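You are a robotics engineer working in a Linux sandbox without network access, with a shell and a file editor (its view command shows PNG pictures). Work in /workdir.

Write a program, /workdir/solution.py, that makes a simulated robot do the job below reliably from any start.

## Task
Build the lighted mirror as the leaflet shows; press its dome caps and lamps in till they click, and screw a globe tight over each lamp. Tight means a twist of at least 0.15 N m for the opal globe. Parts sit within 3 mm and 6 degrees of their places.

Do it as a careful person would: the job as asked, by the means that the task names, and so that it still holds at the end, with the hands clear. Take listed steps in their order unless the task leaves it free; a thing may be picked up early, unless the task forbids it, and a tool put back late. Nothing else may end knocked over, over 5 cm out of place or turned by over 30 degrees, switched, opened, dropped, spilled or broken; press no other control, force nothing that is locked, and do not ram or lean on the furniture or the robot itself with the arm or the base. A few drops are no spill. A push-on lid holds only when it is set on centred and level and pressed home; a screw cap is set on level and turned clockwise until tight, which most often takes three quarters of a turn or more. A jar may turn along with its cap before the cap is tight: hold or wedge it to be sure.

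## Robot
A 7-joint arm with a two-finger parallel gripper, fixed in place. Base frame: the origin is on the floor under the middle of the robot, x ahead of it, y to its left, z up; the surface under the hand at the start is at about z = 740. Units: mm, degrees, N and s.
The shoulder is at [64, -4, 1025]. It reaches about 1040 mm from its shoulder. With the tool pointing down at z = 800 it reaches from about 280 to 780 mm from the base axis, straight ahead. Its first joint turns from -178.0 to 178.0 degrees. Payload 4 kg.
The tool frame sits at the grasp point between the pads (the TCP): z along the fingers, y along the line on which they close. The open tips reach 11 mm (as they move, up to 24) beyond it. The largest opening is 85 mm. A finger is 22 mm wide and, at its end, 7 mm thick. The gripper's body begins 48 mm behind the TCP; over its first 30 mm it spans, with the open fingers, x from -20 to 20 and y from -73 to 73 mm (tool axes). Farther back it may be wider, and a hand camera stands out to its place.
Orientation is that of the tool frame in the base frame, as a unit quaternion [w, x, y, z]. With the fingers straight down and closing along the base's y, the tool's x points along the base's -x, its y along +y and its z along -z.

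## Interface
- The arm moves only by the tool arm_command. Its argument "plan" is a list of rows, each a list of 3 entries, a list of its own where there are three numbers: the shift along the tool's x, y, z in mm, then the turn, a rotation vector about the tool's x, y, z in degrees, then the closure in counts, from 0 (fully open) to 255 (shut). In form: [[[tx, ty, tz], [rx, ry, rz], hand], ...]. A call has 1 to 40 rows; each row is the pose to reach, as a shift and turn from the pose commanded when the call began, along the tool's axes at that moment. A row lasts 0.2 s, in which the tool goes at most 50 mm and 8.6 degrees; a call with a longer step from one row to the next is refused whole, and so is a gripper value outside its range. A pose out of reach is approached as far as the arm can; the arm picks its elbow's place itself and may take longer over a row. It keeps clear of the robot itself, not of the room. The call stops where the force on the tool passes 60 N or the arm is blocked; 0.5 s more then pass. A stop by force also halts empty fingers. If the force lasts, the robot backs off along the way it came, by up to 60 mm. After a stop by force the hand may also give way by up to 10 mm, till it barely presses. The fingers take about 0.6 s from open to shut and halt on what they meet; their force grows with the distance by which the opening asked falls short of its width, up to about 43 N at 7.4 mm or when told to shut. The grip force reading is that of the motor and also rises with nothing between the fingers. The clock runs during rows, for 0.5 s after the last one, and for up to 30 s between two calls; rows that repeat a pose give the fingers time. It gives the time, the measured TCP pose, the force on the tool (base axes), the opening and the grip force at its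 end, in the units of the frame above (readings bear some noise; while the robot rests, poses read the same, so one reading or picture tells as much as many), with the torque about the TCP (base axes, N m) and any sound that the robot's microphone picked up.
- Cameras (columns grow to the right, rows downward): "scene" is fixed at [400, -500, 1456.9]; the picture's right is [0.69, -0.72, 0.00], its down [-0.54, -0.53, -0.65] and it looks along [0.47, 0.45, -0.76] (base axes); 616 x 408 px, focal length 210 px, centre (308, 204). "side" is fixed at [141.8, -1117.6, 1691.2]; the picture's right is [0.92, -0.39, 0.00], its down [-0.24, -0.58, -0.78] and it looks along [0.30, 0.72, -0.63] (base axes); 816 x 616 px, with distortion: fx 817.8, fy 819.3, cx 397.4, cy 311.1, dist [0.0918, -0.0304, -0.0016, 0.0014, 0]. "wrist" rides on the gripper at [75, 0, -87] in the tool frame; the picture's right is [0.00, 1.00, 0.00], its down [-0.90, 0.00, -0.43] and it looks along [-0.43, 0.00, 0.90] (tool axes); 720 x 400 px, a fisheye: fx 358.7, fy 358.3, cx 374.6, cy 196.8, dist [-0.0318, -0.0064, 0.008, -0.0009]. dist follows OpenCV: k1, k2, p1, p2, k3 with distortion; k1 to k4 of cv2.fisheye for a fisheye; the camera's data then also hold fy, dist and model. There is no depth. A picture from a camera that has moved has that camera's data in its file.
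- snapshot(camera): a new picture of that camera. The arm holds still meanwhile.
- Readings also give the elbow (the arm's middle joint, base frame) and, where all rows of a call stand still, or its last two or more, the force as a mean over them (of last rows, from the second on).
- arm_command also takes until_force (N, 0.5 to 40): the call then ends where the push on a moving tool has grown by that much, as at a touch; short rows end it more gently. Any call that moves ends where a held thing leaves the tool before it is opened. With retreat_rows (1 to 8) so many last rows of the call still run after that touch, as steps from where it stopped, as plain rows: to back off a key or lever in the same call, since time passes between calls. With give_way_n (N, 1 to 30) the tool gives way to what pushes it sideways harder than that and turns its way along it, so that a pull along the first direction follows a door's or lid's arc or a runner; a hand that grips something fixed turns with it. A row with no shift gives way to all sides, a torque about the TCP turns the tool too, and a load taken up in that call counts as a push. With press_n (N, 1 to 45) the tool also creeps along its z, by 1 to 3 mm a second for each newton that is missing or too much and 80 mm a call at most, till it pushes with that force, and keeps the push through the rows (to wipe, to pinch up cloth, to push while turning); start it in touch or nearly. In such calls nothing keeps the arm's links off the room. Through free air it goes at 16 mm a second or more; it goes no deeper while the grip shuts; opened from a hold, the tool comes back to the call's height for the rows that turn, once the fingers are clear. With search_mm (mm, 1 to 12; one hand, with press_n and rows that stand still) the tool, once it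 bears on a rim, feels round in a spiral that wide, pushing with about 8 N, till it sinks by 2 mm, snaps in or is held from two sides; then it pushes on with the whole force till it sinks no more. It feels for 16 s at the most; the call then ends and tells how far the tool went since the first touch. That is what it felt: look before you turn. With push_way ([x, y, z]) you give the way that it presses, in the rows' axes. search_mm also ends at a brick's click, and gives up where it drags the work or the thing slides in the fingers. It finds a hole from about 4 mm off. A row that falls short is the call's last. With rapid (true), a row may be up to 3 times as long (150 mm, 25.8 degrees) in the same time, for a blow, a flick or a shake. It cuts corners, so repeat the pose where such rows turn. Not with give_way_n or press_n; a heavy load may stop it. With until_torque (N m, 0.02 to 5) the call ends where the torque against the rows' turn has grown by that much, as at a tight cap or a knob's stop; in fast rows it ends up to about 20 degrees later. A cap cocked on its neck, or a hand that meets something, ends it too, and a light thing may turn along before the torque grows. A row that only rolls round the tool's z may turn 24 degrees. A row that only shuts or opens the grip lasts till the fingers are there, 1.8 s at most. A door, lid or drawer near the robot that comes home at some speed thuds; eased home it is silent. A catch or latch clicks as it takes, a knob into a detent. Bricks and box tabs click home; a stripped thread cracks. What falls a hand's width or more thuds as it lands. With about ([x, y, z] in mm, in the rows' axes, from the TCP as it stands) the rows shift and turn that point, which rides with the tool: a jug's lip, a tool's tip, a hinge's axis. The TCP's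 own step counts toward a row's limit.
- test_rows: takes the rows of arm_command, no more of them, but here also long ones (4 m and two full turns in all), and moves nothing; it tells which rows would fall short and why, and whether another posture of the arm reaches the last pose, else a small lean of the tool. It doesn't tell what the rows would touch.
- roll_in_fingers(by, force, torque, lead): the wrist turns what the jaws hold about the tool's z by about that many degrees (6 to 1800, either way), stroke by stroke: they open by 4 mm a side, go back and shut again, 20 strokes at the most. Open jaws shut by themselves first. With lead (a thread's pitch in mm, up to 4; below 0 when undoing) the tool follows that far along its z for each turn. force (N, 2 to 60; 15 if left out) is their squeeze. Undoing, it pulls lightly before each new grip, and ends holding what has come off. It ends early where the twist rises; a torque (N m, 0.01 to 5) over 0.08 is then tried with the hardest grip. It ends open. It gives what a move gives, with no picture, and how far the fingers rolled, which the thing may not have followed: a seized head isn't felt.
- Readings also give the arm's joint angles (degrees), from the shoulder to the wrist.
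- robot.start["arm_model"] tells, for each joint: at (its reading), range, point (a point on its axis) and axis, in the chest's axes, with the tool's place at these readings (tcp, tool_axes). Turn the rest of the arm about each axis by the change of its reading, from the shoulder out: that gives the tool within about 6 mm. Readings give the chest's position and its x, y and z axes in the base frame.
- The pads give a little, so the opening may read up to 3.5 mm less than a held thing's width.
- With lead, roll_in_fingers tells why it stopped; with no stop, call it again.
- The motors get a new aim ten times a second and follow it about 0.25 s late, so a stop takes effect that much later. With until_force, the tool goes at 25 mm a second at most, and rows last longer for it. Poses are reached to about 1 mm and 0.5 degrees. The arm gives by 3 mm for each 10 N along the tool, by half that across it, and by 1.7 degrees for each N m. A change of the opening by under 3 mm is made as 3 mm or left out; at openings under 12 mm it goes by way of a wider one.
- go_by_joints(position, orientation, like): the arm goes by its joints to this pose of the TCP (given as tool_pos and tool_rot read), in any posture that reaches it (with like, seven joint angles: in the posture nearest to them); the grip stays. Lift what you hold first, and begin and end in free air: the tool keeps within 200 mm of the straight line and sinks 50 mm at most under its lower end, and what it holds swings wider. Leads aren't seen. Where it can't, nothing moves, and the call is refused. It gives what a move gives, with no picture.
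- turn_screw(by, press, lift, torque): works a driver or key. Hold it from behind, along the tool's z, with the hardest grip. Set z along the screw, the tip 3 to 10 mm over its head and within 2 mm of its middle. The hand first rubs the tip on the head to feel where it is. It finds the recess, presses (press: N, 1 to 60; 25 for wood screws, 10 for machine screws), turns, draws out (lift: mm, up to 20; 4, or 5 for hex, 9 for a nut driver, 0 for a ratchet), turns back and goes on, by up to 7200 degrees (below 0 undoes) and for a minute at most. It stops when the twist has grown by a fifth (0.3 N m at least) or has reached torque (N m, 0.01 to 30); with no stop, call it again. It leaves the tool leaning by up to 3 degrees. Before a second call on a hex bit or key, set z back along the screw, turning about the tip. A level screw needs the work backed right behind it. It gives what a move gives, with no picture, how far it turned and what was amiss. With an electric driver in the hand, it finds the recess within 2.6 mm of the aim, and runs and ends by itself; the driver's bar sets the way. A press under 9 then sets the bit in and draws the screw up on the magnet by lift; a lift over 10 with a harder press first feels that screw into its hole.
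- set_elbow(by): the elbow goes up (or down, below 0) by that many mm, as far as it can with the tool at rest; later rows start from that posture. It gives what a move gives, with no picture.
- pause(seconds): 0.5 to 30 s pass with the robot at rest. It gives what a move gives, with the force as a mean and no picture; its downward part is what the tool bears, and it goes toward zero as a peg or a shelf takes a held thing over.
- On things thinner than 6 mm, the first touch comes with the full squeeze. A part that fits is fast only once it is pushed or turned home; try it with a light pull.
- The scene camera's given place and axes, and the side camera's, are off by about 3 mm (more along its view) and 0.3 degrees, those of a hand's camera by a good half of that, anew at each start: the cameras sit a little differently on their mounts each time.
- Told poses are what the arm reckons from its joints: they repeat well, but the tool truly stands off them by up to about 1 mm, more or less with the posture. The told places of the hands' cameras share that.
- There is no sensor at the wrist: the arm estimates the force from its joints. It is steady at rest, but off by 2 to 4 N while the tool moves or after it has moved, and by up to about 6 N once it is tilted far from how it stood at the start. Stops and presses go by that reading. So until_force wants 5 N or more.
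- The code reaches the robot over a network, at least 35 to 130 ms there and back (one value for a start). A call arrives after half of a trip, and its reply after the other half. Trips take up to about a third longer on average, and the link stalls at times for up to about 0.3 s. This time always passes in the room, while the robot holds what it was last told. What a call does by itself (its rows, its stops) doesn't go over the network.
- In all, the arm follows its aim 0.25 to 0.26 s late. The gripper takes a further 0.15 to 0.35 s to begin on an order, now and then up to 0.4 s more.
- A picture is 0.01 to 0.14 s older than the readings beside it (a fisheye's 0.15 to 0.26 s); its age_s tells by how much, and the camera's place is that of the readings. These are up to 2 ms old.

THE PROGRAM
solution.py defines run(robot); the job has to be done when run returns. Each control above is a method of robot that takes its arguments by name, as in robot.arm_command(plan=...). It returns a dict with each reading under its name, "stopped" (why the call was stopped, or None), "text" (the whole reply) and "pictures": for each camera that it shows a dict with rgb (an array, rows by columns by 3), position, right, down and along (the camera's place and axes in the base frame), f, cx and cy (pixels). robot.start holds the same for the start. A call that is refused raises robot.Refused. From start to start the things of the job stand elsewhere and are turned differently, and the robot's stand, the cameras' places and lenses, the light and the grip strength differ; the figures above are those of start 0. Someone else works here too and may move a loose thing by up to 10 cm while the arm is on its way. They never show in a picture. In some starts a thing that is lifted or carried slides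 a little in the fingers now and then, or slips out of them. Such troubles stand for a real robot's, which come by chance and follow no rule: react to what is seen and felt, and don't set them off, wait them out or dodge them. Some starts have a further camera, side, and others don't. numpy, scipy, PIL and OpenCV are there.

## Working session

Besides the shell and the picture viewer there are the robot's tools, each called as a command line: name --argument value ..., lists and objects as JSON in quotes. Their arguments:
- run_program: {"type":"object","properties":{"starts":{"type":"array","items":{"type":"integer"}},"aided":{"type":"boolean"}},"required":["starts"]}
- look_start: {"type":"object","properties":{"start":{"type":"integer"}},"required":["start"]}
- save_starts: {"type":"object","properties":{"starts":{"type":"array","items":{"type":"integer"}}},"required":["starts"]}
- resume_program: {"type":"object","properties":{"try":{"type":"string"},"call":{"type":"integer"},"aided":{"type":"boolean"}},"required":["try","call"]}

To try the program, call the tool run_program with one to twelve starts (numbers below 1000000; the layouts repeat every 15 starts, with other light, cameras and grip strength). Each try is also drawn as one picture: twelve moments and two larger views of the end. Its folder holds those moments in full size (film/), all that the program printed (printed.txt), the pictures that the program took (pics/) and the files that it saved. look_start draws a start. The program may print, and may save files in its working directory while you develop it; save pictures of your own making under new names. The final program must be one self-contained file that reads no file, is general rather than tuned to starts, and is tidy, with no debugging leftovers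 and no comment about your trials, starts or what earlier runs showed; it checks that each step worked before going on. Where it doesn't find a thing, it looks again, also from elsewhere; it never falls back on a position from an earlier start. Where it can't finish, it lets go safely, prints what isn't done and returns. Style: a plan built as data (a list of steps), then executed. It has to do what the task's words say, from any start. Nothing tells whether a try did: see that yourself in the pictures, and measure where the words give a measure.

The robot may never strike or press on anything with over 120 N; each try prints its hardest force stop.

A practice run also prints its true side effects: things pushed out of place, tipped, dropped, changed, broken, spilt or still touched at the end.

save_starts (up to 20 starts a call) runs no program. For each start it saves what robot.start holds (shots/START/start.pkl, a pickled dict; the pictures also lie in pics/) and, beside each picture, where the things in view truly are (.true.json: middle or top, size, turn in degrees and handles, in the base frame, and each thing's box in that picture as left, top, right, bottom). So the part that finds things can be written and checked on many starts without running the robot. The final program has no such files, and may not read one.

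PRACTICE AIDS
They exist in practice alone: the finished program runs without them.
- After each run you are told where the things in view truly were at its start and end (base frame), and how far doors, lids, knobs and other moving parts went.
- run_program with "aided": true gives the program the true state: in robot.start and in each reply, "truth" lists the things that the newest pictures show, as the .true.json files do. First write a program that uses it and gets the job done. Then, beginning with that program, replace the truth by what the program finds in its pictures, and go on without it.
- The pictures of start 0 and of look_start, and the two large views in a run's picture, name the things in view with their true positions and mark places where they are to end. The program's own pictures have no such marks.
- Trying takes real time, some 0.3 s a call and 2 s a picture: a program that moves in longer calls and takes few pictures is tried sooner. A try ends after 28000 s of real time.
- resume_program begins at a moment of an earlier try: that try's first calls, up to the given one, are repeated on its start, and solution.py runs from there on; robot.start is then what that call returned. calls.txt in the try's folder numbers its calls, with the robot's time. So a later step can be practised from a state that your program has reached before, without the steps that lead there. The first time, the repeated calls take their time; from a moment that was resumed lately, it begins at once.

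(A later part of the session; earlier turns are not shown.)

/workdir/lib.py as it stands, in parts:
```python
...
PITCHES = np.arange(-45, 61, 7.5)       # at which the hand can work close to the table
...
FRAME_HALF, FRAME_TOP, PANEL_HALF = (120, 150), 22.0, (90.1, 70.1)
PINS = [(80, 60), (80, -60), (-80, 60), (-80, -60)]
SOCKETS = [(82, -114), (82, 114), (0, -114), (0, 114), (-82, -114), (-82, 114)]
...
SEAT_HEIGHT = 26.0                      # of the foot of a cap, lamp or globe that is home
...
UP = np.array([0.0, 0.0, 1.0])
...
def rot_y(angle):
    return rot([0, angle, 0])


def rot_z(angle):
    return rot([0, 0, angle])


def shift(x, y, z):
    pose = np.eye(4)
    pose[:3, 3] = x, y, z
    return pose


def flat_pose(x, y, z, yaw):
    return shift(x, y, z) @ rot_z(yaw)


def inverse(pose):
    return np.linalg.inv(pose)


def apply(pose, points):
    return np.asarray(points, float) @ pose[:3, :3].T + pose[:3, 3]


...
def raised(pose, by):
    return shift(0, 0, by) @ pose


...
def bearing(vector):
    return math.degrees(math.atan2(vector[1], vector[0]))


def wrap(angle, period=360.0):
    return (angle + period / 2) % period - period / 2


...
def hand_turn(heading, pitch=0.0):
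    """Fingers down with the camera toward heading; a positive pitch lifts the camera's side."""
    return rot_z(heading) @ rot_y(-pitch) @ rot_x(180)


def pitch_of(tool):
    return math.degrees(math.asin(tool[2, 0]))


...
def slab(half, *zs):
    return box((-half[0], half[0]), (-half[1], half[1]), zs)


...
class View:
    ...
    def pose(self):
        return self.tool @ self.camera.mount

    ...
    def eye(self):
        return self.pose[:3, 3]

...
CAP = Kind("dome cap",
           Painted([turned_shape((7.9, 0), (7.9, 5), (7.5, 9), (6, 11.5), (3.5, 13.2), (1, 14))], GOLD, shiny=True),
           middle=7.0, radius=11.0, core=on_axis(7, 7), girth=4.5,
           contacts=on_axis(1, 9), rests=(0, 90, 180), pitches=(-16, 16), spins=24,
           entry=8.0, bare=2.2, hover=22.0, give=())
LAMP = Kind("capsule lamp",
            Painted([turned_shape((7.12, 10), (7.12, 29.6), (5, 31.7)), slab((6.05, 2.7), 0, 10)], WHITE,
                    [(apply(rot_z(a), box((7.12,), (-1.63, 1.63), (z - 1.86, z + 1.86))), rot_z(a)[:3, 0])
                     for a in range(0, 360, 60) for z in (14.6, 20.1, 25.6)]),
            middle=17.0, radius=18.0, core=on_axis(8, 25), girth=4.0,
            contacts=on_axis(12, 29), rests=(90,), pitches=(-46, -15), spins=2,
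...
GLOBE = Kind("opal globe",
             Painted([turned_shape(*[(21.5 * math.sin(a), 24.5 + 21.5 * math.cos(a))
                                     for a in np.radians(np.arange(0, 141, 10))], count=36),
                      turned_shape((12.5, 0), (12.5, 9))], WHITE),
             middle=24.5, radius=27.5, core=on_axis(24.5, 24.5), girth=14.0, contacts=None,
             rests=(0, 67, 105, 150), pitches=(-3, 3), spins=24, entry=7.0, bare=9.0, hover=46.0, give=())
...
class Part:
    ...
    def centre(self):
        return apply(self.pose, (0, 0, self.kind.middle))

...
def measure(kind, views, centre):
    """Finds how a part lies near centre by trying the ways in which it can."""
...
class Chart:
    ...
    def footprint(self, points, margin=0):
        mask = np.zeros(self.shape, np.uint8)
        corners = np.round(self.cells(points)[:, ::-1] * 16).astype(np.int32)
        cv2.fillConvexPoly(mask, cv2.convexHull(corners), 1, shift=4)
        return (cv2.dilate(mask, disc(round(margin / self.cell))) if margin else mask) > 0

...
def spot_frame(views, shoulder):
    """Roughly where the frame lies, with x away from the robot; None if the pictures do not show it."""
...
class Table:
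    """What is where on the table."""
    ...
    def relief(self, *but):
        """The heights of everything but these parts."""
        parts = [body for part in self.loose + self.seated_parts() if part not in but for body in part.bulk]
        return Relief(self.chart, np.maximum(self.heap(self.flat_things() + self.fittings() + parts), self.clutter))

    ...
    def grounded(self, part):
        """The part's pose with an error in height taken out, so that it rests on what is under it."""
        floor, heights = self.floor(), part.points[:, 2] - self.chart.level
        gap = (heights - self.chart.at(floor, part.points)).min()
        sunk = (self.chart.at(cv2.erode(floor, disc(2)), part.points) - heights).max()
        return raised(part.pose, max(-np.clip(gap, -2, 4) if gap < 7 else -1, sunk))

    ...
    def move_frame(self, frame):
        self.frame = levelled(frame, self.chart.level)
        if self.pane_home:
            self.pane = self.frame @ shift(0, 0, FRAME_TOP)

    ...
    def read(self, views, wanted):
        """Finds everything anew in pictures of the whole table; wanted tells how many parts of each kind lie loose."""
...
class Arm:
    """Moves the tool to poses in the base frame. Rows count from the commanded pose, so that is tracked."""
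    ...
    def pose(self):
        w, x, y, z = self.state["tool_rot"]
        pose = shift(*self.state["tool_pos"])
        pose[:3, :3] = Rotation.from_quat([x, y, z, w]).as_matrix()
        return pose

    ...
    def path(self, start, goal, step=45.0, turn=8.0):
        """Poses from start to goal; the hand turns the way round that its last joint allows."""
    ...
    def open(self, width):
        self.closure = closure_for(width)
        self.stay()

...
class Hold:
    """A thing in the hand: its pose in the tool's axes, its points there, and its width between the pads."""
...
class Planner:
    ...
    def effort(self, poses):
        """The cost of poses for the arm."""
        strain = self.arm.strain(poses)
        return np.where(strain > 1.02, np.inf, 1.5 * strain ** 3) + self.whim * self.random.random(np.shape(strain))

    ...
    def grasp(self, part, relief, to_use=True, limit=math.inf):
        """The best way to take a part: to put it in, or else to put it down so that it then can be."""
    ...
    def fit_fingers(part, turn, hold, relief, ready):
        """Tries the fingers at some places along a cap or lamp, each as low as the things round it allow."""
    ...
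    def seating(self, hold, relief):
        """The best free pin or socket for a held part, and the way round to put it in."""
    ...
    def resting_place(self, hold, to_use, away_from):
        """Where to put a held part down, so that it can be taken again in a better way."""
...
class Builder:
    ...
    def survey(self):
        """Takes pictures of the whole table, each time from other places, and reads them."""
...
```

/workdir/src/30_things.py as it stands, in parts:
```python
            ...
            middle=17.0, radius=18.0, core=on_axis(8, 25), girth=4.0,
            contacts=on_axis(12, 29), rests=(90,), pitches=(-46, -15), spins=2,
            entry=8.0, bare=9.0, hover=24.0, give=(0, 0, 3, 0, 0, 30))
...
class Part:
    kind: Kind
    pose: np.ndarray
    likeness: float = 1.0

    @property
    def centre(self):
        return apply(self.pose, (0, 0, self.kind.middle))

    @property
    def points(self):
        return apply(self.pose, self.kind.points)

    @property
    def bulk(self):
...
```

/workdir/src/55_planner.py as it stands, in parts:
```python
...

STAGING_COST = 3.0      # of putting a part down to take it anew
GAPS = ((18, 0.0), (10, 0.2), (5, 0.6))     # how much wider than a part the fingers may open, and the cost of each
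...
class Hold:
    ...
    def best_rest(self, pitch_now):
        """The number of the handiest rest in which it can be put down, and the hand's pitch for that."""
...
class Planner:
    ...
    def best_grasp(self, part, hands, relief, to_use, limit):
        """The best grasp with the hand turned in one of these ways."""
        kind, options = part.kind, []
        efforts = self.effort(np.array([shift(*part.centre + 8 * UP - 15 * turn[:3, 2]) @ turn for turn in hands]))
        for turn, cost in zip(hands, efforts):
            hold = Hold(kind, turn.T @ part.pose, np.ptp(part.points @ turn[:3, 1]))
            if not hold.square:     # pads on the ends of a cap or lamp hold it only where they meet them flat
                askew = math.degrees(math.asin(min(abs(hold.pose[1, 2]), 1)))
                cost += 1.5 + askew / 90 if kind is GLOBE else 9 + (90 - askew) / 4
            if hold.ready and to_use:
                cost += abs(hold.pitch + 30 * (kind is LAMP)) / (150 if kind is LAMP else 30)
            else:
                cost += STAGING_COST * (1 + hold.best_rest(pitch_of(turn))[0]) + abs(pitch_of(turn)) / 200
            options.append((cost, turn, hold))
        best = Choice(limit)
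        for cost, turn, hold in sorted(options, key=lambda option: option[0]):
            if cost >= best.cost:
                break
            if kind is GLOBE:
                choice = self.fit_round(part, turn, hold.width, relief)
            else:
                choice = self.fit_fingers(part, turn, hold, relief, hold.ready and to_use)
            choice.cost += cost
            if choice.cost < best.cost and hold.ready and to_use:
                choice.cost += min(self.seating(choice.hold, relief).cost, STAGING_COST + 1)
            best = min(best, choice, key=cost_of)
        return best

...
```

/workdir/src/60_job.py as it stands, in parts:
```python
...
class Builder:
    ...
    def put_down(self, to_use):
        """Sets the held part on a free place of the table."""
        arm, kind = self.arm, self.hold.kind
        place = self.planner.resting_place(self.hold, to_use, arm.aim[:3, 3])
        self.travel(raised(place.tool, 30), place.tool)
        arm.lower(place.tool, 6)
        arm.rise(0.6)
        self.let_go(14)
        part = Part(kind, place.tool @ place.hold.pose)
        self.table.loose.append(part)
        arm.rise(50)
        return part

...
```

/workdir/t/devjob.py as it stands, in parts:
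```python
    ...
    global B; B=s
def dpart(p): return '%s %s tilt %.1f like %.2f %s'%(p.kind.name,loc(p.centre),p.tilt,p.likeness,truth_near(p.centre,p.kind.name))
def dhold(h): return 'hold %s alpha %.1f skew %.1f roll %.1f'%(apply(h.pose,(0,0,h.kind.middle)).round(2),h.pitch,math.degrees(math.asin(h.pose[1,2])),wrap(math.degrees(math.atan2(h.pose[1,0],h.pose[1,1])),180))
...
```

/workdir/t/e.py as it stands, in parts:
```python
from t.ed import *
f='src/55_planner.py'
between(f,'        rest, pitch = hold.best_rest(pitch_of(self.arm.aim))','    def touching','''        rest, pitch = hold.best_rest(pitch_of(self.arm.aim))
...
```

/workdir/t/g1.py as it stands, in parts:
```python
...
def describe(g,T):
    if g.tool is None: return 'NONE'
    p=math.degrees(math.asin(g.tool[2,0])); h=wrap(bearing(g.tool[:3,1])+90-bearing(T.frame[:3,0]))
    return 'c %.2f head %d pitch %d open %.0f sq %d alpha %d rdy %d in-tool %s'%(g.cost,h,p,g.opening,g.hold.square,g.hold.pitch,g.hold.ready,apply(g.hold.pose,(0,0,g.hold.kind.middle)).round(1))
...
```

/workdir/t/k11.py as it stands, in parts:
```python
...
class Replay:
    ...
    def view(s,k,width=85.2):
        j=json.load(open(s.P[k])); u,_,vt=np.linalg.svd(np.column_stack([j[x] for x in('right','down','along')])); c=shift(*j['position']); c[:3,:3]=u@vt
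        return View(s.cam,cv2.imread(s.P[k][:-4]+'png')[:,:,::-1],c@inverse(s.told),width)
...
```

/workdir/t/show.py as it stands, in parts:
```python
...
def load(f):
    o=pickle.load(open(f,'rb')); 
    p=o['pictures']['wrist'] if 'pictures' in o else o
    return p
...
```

View /workdir/v/a.png

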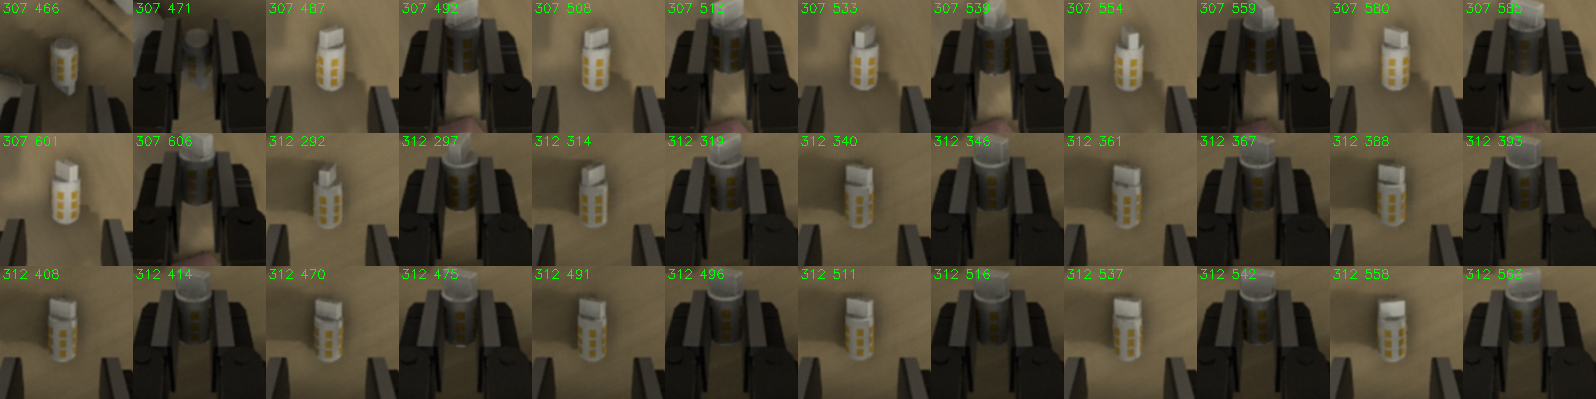

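```bash
cd /workdir && cat > t/k15.py <<'P'
from t.k11 import *
import types,os
def table_of(run,n):
    R=Replay(run,n); f='v/T%s_%d.pk'%(run,n); K={k.name:k for k in(CAP,LAMP,GLOBE)}
    a=Arm(types.SimpleNamespace(start=pickle.load(open('shots/%d/start.pkl'%n,'rb')))); a.camera=R.cam
    if not os.path.exists(f):
        T=Table(spot_frame(R.survey[:6],a.shoulder)); T.read(R.survey,{CAP:4,LAMP:6,GLOBE:6}); L=[(p.kind.name,p.pose,p.likeness) for p in T.loose]; T.loose=[]; pickle.dump((T,L),open(f,'wb'))
    T,L=pickle.load(open(f,'rb')); T.loose=[Part(K[k],p,l) for k,p,l in L if K[k] is GLOBE]; T.pane_home=True; T.move_frame(T.frame)
    for at in PINS: T.seated[CAP,at]=flat_pose(*at,SEAT_HEIGHT,90)
    return T,a,R
def hold_of(alpha,roll):
    return Hold(LAMP,shift(0,0,24)@rot_y(180-alpha)@rot_z(roll)@shift(0,0,-20),14.2)
if __name__=='__main__':
  for n in (307,312):
    T,a,R=table_of('027',n); P=Planner(a,T); print(n,'frame',T.frame[:3,3].round(),'leaflet',apply(inverse(T.frame),T.leaflet[:3,3]).round(),'clutter on frame',(T.clutter*T.chart.footprint(apply(T.frame,slab(FRAME_HALF,0)))).max())
    caps=dict(T.seated)
    for at in SOCKETS:
        T.seated={**caps,**{(LAMP,o):flat_pose(*o,SEAT_HEIGHT,90) for o in SOCKETS if o!=at}}; r=T.relief()
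        for alpha in (-45,-30):
            h=[hold_of(alpha,roll) for roll in range(0,180,15)]
            print(at,round(h[0].pitch),' '.join('%4.1f'%c if c<99 else '   -' for c in [P.seating(x,r).cost for x in h]))
P
timeout 560 python3 -m t.k15
```

```text
307 frame [ 570. -103.  740.] leaflet [186.   5.   0.] clutter on frame 0.0
(82, -114) -45  0.0  0.0  0.0  0.0  0.0  0.0  0.4    -    -  0.2  0.0  0.0
(82, -114) -30  0.0  0.0  0.0  0.0  0.0  0.0  0.6    -    -  0.3  0.0  0.0
(82, 114) -45  0.0  0.0  0.0  0.0  0.1    -    -    -  0.0  0.0  0.0  0.0
(82, 114) -30  0.0  0.0  0.0  0.0  0.2  1.1    -  0.9  0.1  0.0  0.0  0.0
(0, -114) -45  0.0  0.0  0.0  0.0  0.0  0.0  1.0    -    -  1.1  0.0  0.0
(0, -114) -30  0.0  0.0  0.0  0.0  0.0  0.0  0.4    -    -  0.4  0.0  0.0
(0, 114) -45  0.0  0.0  0.0  0.0  0.9    -    -    -  0.6  0.0  0.0  0.0
(0, 114) -30  0.0  0.0  0.0  0.0  0.1  0.4  0.5  0.4  0.1  0.0  0.0  0.0
(-82, -114) -45  0.0  0.0  0.0  0.0  0.0  0.4    -    -    -    -  1.5  0.1
(-82, -114) -30  0.0  0.0  0.0  0.0  0.0  0.0  0.0  0.1  0.1  0.1  0.0  0.0
(-82, 114) -45  0.0  0.0  0.0  0.2  0.7  1.3  1.5  1.2  0.6  0.1  0.0  0.0
(-82, 114) -30  0.0  0.0  0.0  0.0  0.0  0.0  0.0  0.0  0.0  0.0  0.0  0.0
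312 frame [601.  46. 740.] leaflet [163.  -2.   0.] clutter on frame 0.0
(82, -114) -45  0.0  0.0  0.0  0.0  0.0  0.3    -    -  0.2  0.0  0.0  0.0
(82, -114) -30  0.0  0.0  0.0  0.0  0.0  0.5    -    -  0.4  0.0  0.0  0.0
(82, 114) -45  0.0  0.0  0.0  0.0  0.8    -  0.9  0.1  0.0  0.0  0.0  0.2
(82, 114) -30  0.0  0.0  0.0  0.1  1.0    -  1.1  0.2  0.0  0.0  0.0  0.1
(0, -114) -45  0.0  0.0  0.0  0.0  0.0  1.3    -    -  1.1  0.0  0.0  0.0
(0, -114) -30  0.0  0.0  0.0  0.0  0.0  0.4    -    -  0.3  0.0  0.0  0.0
(0, 114) -45  0.0  0.0  0.0  0.2    -    -    -  0.1  0.0  0.0  0.0  0.0
(0, 114) -30  0.0  0.0  0.0  0.1  1.1    -  0.8  0.1  0.0  0.0  0.0  0.0
(-82, -114) -45  0.0  0.0  0.0  0.0  1.0    -    -    -    -  1.1  0.1  0.0
(-82, -114) -30  0.0  0.0  0.0  0.0  0.0  0.0  0.1  0.1  0.0  0.0  0.0  0.0
(-82, 114) -45  0.0  0.0  0.4    -    -    -    -  1.0  0.0  0.0  0.0  0.0
(-82, 114) -30  0.0  0.0  0.0  0.1  0.2  0.2  0.1  0.0  0.0  0.0  0.0  0.0
```

```bash
cd /workdir && cat > t/k16.py <<'P'
from t.k15 import *
from t.g1 import describe
for n,seq in ((307,((487,492),(508,513),(533,539),(554,559),(580,585))),(312,((292,297),(314,319),(340,346),(470,475),(558,563)))):
    T,a,R=table_of('027',n); P=Planner(a,T); ks=sorted(R.P); G=list(T.loose); caps=dict(T.seated)
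    for hover,held in seq:
        i=ks.index(hover); ins=[k for k in ks[i-3:i] if R.view(k).eye[2]>900]; hv=R.view(hover,32); c=apply(hv.tool,(0,0,24)); c[2]=747
        p=measure(LAMP,[R.view(k) for k in ins],c); p=Part(LAMP,T.grounded(p),p.likeness); T.loose=G+[p]; T.seated=dict(caps)
        g=P.grasp(p,T.relief(p)); used=Hold(LAMP,inverse(hv.tool)@p.pose,14.2); r=T.relief(p); ok=[]
        for at in SOCKETS:
            T.seated={**caps,**{(LAMP,o):flat_pose(*o,SEAT_HEIGHT,90) for o in SOCKETS if o!=at}}
            if g.tool is not None: ok.append('%.1f'%P.seating(g.hold,T.relief(p)).cost)
        print(n,hover,len(ins),'tilt %.1f like %.2f'%(p.tilt,p.likeness),'| used pitch %.1f alpha %.1f roll %d'%(pitch_of(hv.tool),used.pitch,wrap(math.degrees(math.atan2(used.pose[1,0],used.pose[1,1])),180)),'|',describe(g,T)[:56],ok,flush=True)
P
timeout 560 python3 -m t.k16
```

```text
307 487 2 tilt 91.1 like 0.91 | used pitch -0.1 alpha -91.2 roll 45 | c 2.17 head -118 pitch 52 open 32 sq 1 alpha -38 rdy 1 i ['0.0', '0.0', '0.0', '0.0', '0.0', '0.0']
307 508 2 tilt 91.1 like 0.84 | used pitch -0.0 alpha -91.1 roll 45 | c 2.18 head -118 pitch 52 open 32 sq 1 alpha -38 rdy 1 i ['0.0', '0.0', '0.0', '0.0', '0.0', '0.0']
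307 533 2 tilt 91.6 like 0.88 | used pitch 0.0 alpha -91.6 roll 26 | c 2.20 head -118 pitch 52 open 32 sq 1 alpha -39 rdy 1 i ['0.0', '0.0', '0.0', '0.0', '0.0', '0.0']
307 554 2 tilt 91.7 like 0.91 | used pitch -0.3 alpha -91.9 roll -15 | c 2.22 head -118 pitch 52 open 32 sq 1 alpha -39 rdy 1 i ['0.0', '0.0', '0.0', '0.0', '0.1', '0.0']
307 580 2 tilt 91.2 like 0.88 | used pitch 0.1 alpha -91.1 roll -45 | c 2.42 head -118 pitch 52 open 32 sq 1 alpha -38 rdy 1 i ['0.2', '0.0', '0.3', '0.0', '1.3', '0.0']
312 292 2 tilt 91.2 like 0.96 | used pitch 0.1 alpha -91.1 roll 21 | c 3.09 head -29 pitch 0 open 32 sq 1 alpha -91 rdy 0 in- ['inf', 'inf', 'inf', 'inf', 'inf', 'inf']
312 314 2 tilt 91.2 like 0.95 | used pitch -0.1 alpha -91.2 roll 40 | c 3.09 head -29 pitch 0 open 32 sq 1 alpha -91 rdy 0 in- ['inf', 'inf', 'inf', 'inf', 'inf', 'inf']
312 340 2 tilt 91.7 like 0.96 | used pitch 0.1 alpha -91.7 roll -60 | c 3.09 head -28 pitch 0 open 32 sq 1 alpha -91 rdy 0 in- ['inf', 'inf', 'inf', 'inf', 'inf', 'inf']
312 470 3 tilt 91.4 like 0.65 | used pitch -0.0 alpha -91.4 roll -60 | c 3.09 head -29 pitch 0 open 32 sq 1 alpha -91 rdy 0 in- ['inf', 'inf', 'inf', 'inf', 'inf', 'inf']
312 558 2 tilt 91.5 like 0.97 | used pitch -0.1 alpha -91.6 roll 78 | c 3.09 head -29 pitch 0 open 32 sq 1 alpha -91 rdy 0 in- ['inf', 'inf', 'inf', 'inf', 'inf', 'inf']
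```

```bash
cd /workdir && python3 - <<'P'
import sys; sys.path.insert(0,'.')
from t.ed import *
sub('src/30_things.py',"""    likeness: float = 1.0

""","""    likeness: float = 1.0
    staged: bool = False    # whether the hand has put it down to take it anew

""")
f='src/55_planner.py'
sub(f,"""        kind, options = part.kind, []
""","""        kind, options, staging = part.kind, [], STAGING_COST * (1 + part.staged)
""")
sub(f,"cost += STAGING_COST * (1 + hold.best_rest(pitch_of(turn))[0]) + abs(pitch_of(turn)) / 200","cost += staging + STAGING_COST * hold.best_rest(pitch_of(turn))[0] + abs(pitch_of(turn)) / 200")
sub(f,"relief).cost, STAGING_COST + 1)","relief).cost, staging + 1)")
sub(f,"STAGING_COST = 3.0      # of putting a part down to take it anew","STAGING_COST = 3.0      # of putting a part down to take it anew; twice that for a second time")
sub('src/60_job.py',"part = Part(kind, place.tool @ place.hold.pose)","part = Part(kind, place.tool @ place.hold.pose, staged=to_use)")
P
./mk.sh; awk 'length>120' solution.py; cp final_027.py solution.py; sed -i 's/p=Part(LAMP,T.grounded(p),p.likeness)/p=Part(LAMP,T.grounded(p),p.likeness,True)/' t/k16.py; timeout 560 python3 -m t.k16
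```

```text
307 487 2 tilt 91.1 like 0.91 | used pitch -0.1 alpha -91.2 roll 45 | c 2.17 head -118 pitch 52 open 32 sq 1 alpha -38 rdy 1 i ['0.0', '0.0', '0.0', '0.0', '0.0', '0.0']
307 508 2 tilt 91.1 like 0.84 | used pitch -0.0 alpha -91.1 roll 45 | c 2.18 head -118 pitch 52 open 32 sq 1 alpha -38 rdy 1 i ['0.0', '0.0', '0.0', '0.0', '0.0', '0.0']
307 533 2 tilt 91.6 like 0.88 | used pitch 0.0 alpha -91.6 roll 26 | c 2.20 head -118 pitch 52 open 32 sq 1 alpha -39 rdy 1 i ['0.0', '0.0', '0.0', '0.0', '0.0', '0.0']
307 554 2 tilt 91.7 like 0.91 | used pitch -0.3 alpha -91.9 roll -15 | c 2.22 head -118 pitch 52 open 32 sq 1 alpha -39 rdy 1 i ['0.0', '0.0', '0.0', '0.0', '0.1', '0.0']
307 580 2 tilt 91.2 like 0.88 | used pitch 0.1 alpha -91.1 roll -45 | c 2.42 head -118 pitch 52 open 32 sq 1 alpha -38 rdy 1 i ['0.2', '0.0', '0.3', '0.0', '1.3', '0.0']
312 292 2 tilt 91.2 like 0.96 | used pitch 0.1 alpha -91.1 roll 21 | c 6.09 head -29 pitch 0 open 32 sq 1 alpha -91 rdy 0 in- ['inf', 'inf', 'inf', 'inf', 'inf', 'inf']
312 314 2 tilt 91.2 like 0.95 | used pitch -0.1 alpha -91.2 roll 40 | c 6.09 head -29 pitch 0 open 32 sq 1 alpha -91 rdy 0 in- ['inf', 'inf', 'inf', 'inf', 'inf', 'inf']
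312 340 2 tilt 91.7 like 0.96 | used pitch 0.1 alpha -91.7 roll -60 | c 6.09 head -28 pitch 0 open 32 sq 1 alpha -91 rdy 0 in- ['inf', 'inf', 'inf', 'inf', 'inf', 'inf']
312 470 3 tilt 91.4 like 0.65 | used pitch -0.0 alpha -91.4 roll -60 | c 6.09 head -29 pitch 0 open 32 sq 1 alpha -91 rdy 0 in- ['inf', 'inf', 'inf', 'inf', 'inf', 'inf']
312 558 2 tilt 91.5 like 0.97 | used pitch -0.1 alpha -91.6 roll 78 | c 6.09 head -29 pitch 0 open 32 sq 1 alpha -91 rdy 0 in- ['inf', 'inf', 'inf', 'inf', 'inf', 'inf']
```

```bash
cd /workdir && cat > t/k17.py <<'P'
from t.k15 import *
from t.g1 import describe
T,a,R=table_of('027',312); P=Planner(a,T); ks=sorted(R.P); I=inverse(T.frame)
allp=pickle.load(open('v/T027_312.pk','rb'))[1]; K={k.name:k for k in(CAP,LAMP,GLOBE)}
print([(k[-4:],apply(I,p[:3,3])[:2].round().tolist()) for k,p,l in allp if K[k] is not CAP])
i=ks.index(314); hv=R.view(314,32); c=apply(hv.tool,(0,0,24)); c[2]=747
p=measure(LAMP,[R.view(k) for k in ks[i-2:i]],c); p=Part(LAMP,T.grounded(p),p.likeness,True); r=T.relief()
print('lamp',apply(I,p.centre).round(),p.centre.round(),'axis',round(bearing(p.pose[:3,2])),'side',round(bearing(p.centre-a.shoulder)))
for turn in (0,180):
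  for pitch in PITCHES:
    t=hand_turn(bearing(p.pose[:3,2])+turn,pitch); h=Hold(LAMP,t.T@p.pose,14.2)
    if h.ready or abs(pitch-45)<1: print(turn,pitch,round(h.pitch,1),h.ready,'effort %.2f'%P.effort(shift(*p.centre+8*UP-15*t[:3,2])@t),'fingers %.2f'%P.fit_fingers(p,t,h,r,True).cost)
g=P.grasp(p,r); a.aim=raised(g.tool,45); t=time.time() if 0 else 0
s=P.resting_place(g.hold,True,a.aim[:3,3]); q=Part(LAMP,s.tool@s.hold.pose); print('rest',s.cost,apply(I,q.centre).round(),round(bearing(q.pose[:3,2])),q.tilt,describe(P.grasp(q,r),T))
P
timeout 500 python3 -m t.k17
```

```text
[('lobe', [-281.0, 362.0]), ('lobe', [4.0, 368.0]), ('lobe', [4.0, 294.0]), ('lobe', [-238.0, 144.0]), ('lobe', [-1.0, 194.0]), ('lobe', [110.0, 226.0]), ('lamp', [-111.0, 239.0]), ('lamp', [-154.0, 275.0]), ('lamp', [-156.0, 352.0]), ('lamp', [-157.0, 88.0]), ('lamp', [96.0, 370.0]), ('lamp', [144.0, 296.0])]
lamp [-160.  282.    7.] [441. 329. 747.] axis 150 side 41
0 45.0 136.2 False effort 0.97 fingers 0.89
180 45.0 -46.2 False effort 0.61 fingers 0.93
180 52.5 -38.7 True effort 1.13 fingers inf
180 60.0 -31.2 True effort inf fingers inf
rest 3.257123930850237 [-157.  275.    7.] 150 89.99999999999999 c 1.68 head -29 pitch 44 open 32 sq 1 alpha -45 rdy 1 in-tool [-0.9 -0.  25.4]
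```

```bash
cd /workdir && python3 - <<'P'
import glob,re,collections
S=collections.defaultdict(lambda:[0,0]); bad=[]
for f in sorted(glob.glob('runs/02[12356]_start*/log.txt')):
    L=open(f).read().splitlines(); kind=None; hold=None
    for i,l in enumerate(L):
        if l.startswith('=== STEP'): kind=l
        m=re.match(r'= held hold \[(.*?)\] alpha (\S+) skew \S+ roll (\S+)',l)
        if m: hold=m
        if l.startswith('= present') and 'lamp' in kind:
            out=next((x for x in L[i+1:] if x.startswith(('=== STEP','!!!'))),'')
            a=round(float(hold.group(2))/7.5)*7.5; S[a][0]+=1; S[a][1]+=out.startswith('!!!')
            if out.startswith('!!!'): bad.append((f[5:17],hold.group(1),hold.group(2),hold.group(3),out[12:45]))
print(sorted(S.items())); [print(b) for b in bad if b[0]>='023']
P
```

```text
[(-45.0, [166, 17]), (-37.5, [143, 16]), (-30.0, [19, 0]), (-22.5, [1, 0])]
('023_start46/', '-1.71  0.   25.95', '-38.6', '1.6', 'drop')
('023_start47/', '-2.36 -0.   24.91', '-38.8', '12.4', 'drop')
('023_start52/', '-0.33 -0.   25.05', '-45.5', '8.9', 'drop')
('023_start56/', '-1.15 -0.   24.8 ', '-45.5', '-8.8', 'drop')
('023_start58/', '-2.11 -0.   24.7 ', '-40.6', '-5.2', 'drop')
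('023_start60/', '-2.32 -0.   24.26', '-38.8', '22.1', 'drop')
('023_start63/', '-0.49  0.   25.22', '-45.2', '-16.0', 'drop')
('023_start65/', '-1.79 -0.   24.13', '-38.9', '8.4', 'drop')
('023_start66/', ' 0.58 -0.   25.75', '-44.7', '3.3', 'drop')
('023_start66/', '-0.74  0.   24.93', '-45.9', '25.0', 'the capsule lamp did not click')
('023_start68/', '-0.96 -0.   24.99', '-46.0', '-20.5', 'drop')
('023_start72/', '-0.76 -0.   24.73', '-45.8', '-15.3', 'drop')
('023_start72/', '-2.13 -0.   25.62', '-38.9', '-19.9', 'the capsule lamp did not click')
('025_start211', '-2.25 -0.   25.61', '-39.1', '-16.3', 'the capsule lamp did not click')
('026_start209', '-1.94  0.   25.35', '-38.6', '-62.0', 'the capsule lamp did not click')
('026_start220', '-0.38  0.   25.17', '-44.0', '12.9', 'the capsule lamp did not click')
('026_start239', '-1.35 -0.   24.79', '-40.1', '-12.0', 'the hand has slid off the place')
```

```bash
cd /workdir && sed -i 's/pitches=(-46, -15)/pitches=(-48, -15)/' src/30_things.py && ./mk.sh && awk 'length>120' solution.py && cp solution.py cand_028.py && cp final_027.py solution.py && timeout 400 python3 -m t.k16 | cut -c1-170 && diff final_027.py cand_028.py
```

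```text
307 487 2 tilt 91.1 like 0.91 | used pitch -0.1 alpha -91.2 roll 45 | c 1.75 head -118 pitch 44 open 32 sq 1 alpha -46 rdy 1 i ['0.0', 'inf', '0.0', '0.1', '0.0', '0.3']
307 508 2 tilt 91.1 like 0.84 | used pitch -0.0 alpha -91.1 roll 45 | c 1.75 head -118 pitch 44 open 32 sq 1 alpha -46 rdy 1 i ['0.0', 'inf', '0.0', '0.1', '0.0', '0.3']
307 533 2 tilt 91.6 like 0.88 | used pitch 0.0 alpha -91.6 roll 26 | c 1.78 head -118 pitch 44 open 32 sq 1 alpha -46 rdy 1 i ['0.0', '0.0', '0.0', '0.3', '0.0', '0.0']
307 554 2 tilt 91.7 like 0.91 | used pitch -0.3 alpha -91.9 roll -15 | c 1.78 head -118 pitch 44 open 32 sq 1 alpha -46 rdy 1 i ['0.0', '0.0', 'inf', '0.0', '0.1', '0.0']
307 580 2 tilt 91.2 like 0.88 | used pitch 0.1 alpha -91.1 roll -45 | c 2.01 head -118 pitch 44 open 32 sq 1 alpha -46 rdy 1 i ['inf', '0.0', 'inf', '0.0', 'inf', '0.2']
312 292 2 tilt 91.2 like 0.96 | used pitch 0.1 alpha -91.1 roll 21 | c 1.65 head -29 pitch 44 open 32 sq 1 alpha -46 rdy 1 in ['0.0', '0.0', '0.0', 'inf', '0.0', '0.0']
312 314 2 tilt 91.2 like 0.95 | used pitch -0.1 alpha -91.2 roll 40 | c 1.65 head -29 pitch 44 open 32 sq 1 alpha -46 rdy 1 in ['0.0', 'inf', '0.0', '0.1', '0.0', 'inf']
312 340 2 tilt 91.7 like 0.96 | used pitch 0.1 alpha -91.7 roll -60 | c 2.02 head -28 pitch 44 open 32 sq 1 alpha -46 rdy 1 in ['inf', '0.0', 'inf', '0.0', 'inf', '0.0']
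312 470 3 tilt 91.4 like 0.65 | used pitch -0.0 alpha -91.4 roll -60 | c 1.91 head -29 pitch 44 open 32 sq 1 alpha -46 rdy 1 in ['inf', '0.0', 'inf', '0.0', 'inf', '0.0']
312 558 2 tilt 91.5 like 0.97 | used pitch -0.1 alpha -91.6 roll 78 | c 2.73 head -29 pitch 44 open 32 sq 1 alpha -46 rdy 1 in ['1.0', 'inf', 'inf', 'inf', 'inf', 'inf']
626c626
<             contacts=on_axis(12, 29), rests=(90,), pitches=(-46, -15), spins=2,
---
>             contacts=on_axis(12, 29), rests=(90,), pitches=(-48, -15), spins=2,
642a643
>     staged: bool = False    # whether the hand has put it down to take it anew
726a728,730
>     def likeness(pose):
>         return float(np.mean([patch.likeness(pose) for patch in patches]))
> 
728,729c732,735
<         part, lies = Part(kind, pose), pose[2, 2] < 0.9
<         bias = 1 if kind is LAMP else 0.3 ** hole_evidence(views, part)
---
>         part, lies, miss = Part(kind, pose), pose[2, 2] < 0.9, misfit(patches, pose, 0.7)
>         if kind is LAMP:
>             return miss
>         bias = 0.3 ** hole_evidence(views, part)
731,733c737,739
<             return (outline_misfit(patches, part) + 0.3 * misfit(patches, pose, 0.7)) * bias * 1.45 ** lies
<         unsteady = kind is GLOBE and 10 < part.tilt < 57
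<         return misfit(patches, pose, 0.7) * bias * 1.1 ** lies * 3 ** unsteady
---
>             return (outline_misfit(patches, part) + 0.3 * miss) * bias * 1.45 ** lies
>         unsteady = 10 < part.tilt < 57
>         return miss * (3 - 2 * likeness(pose)) * bias * 1.05 ** lies * 3 ** unsteady
750c756
<     return Part(kind, pose, float(np.mean([patch.likeness(pose) for patch in patches])))
---
>     return Part(kind, pose, likeness(pose))
1433c1439
< STAGING_COST = 3.0      # of putting a part down to take it anew
---
> STAGING_COST = 3.0      # of putting a part down to take it anew; twice that for a second time
1555c1561
<         kind, options = part.kind, []
---
>         kind, options, staging = part.kind, [], STAGING_COST * (1 + part.staged)
1565c1571
<                 cost += STAGING_COST * (1 + hold.best_rest(pitch_of(turn))[0]) + abs(pitch_of(turn)) / 200
---
>                 cost += staging + STAGING_COST * hold.best_rest(pitch_of(turn))[0] + abs(pitch_of(turn)) / 200
1577c1583
<                 choice.cost += min(self.seating(choice.hold, relief).cost, STAGING_COST + 1)
---
>                 choice.cost += min(self.seating(choice.hold, relief).cost, staging + 1)
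1956c1962
<         part = Part(kind, place.tool @ place.hold.pose)
---
>         part = Part(kind, place.tool @ place.hold.pose, staged=to_use)
```

```bash
cd /workdir && cp cand_028.py solution.py && python3 -m py_compile solution.py && echo ok
```

```text
ok
```

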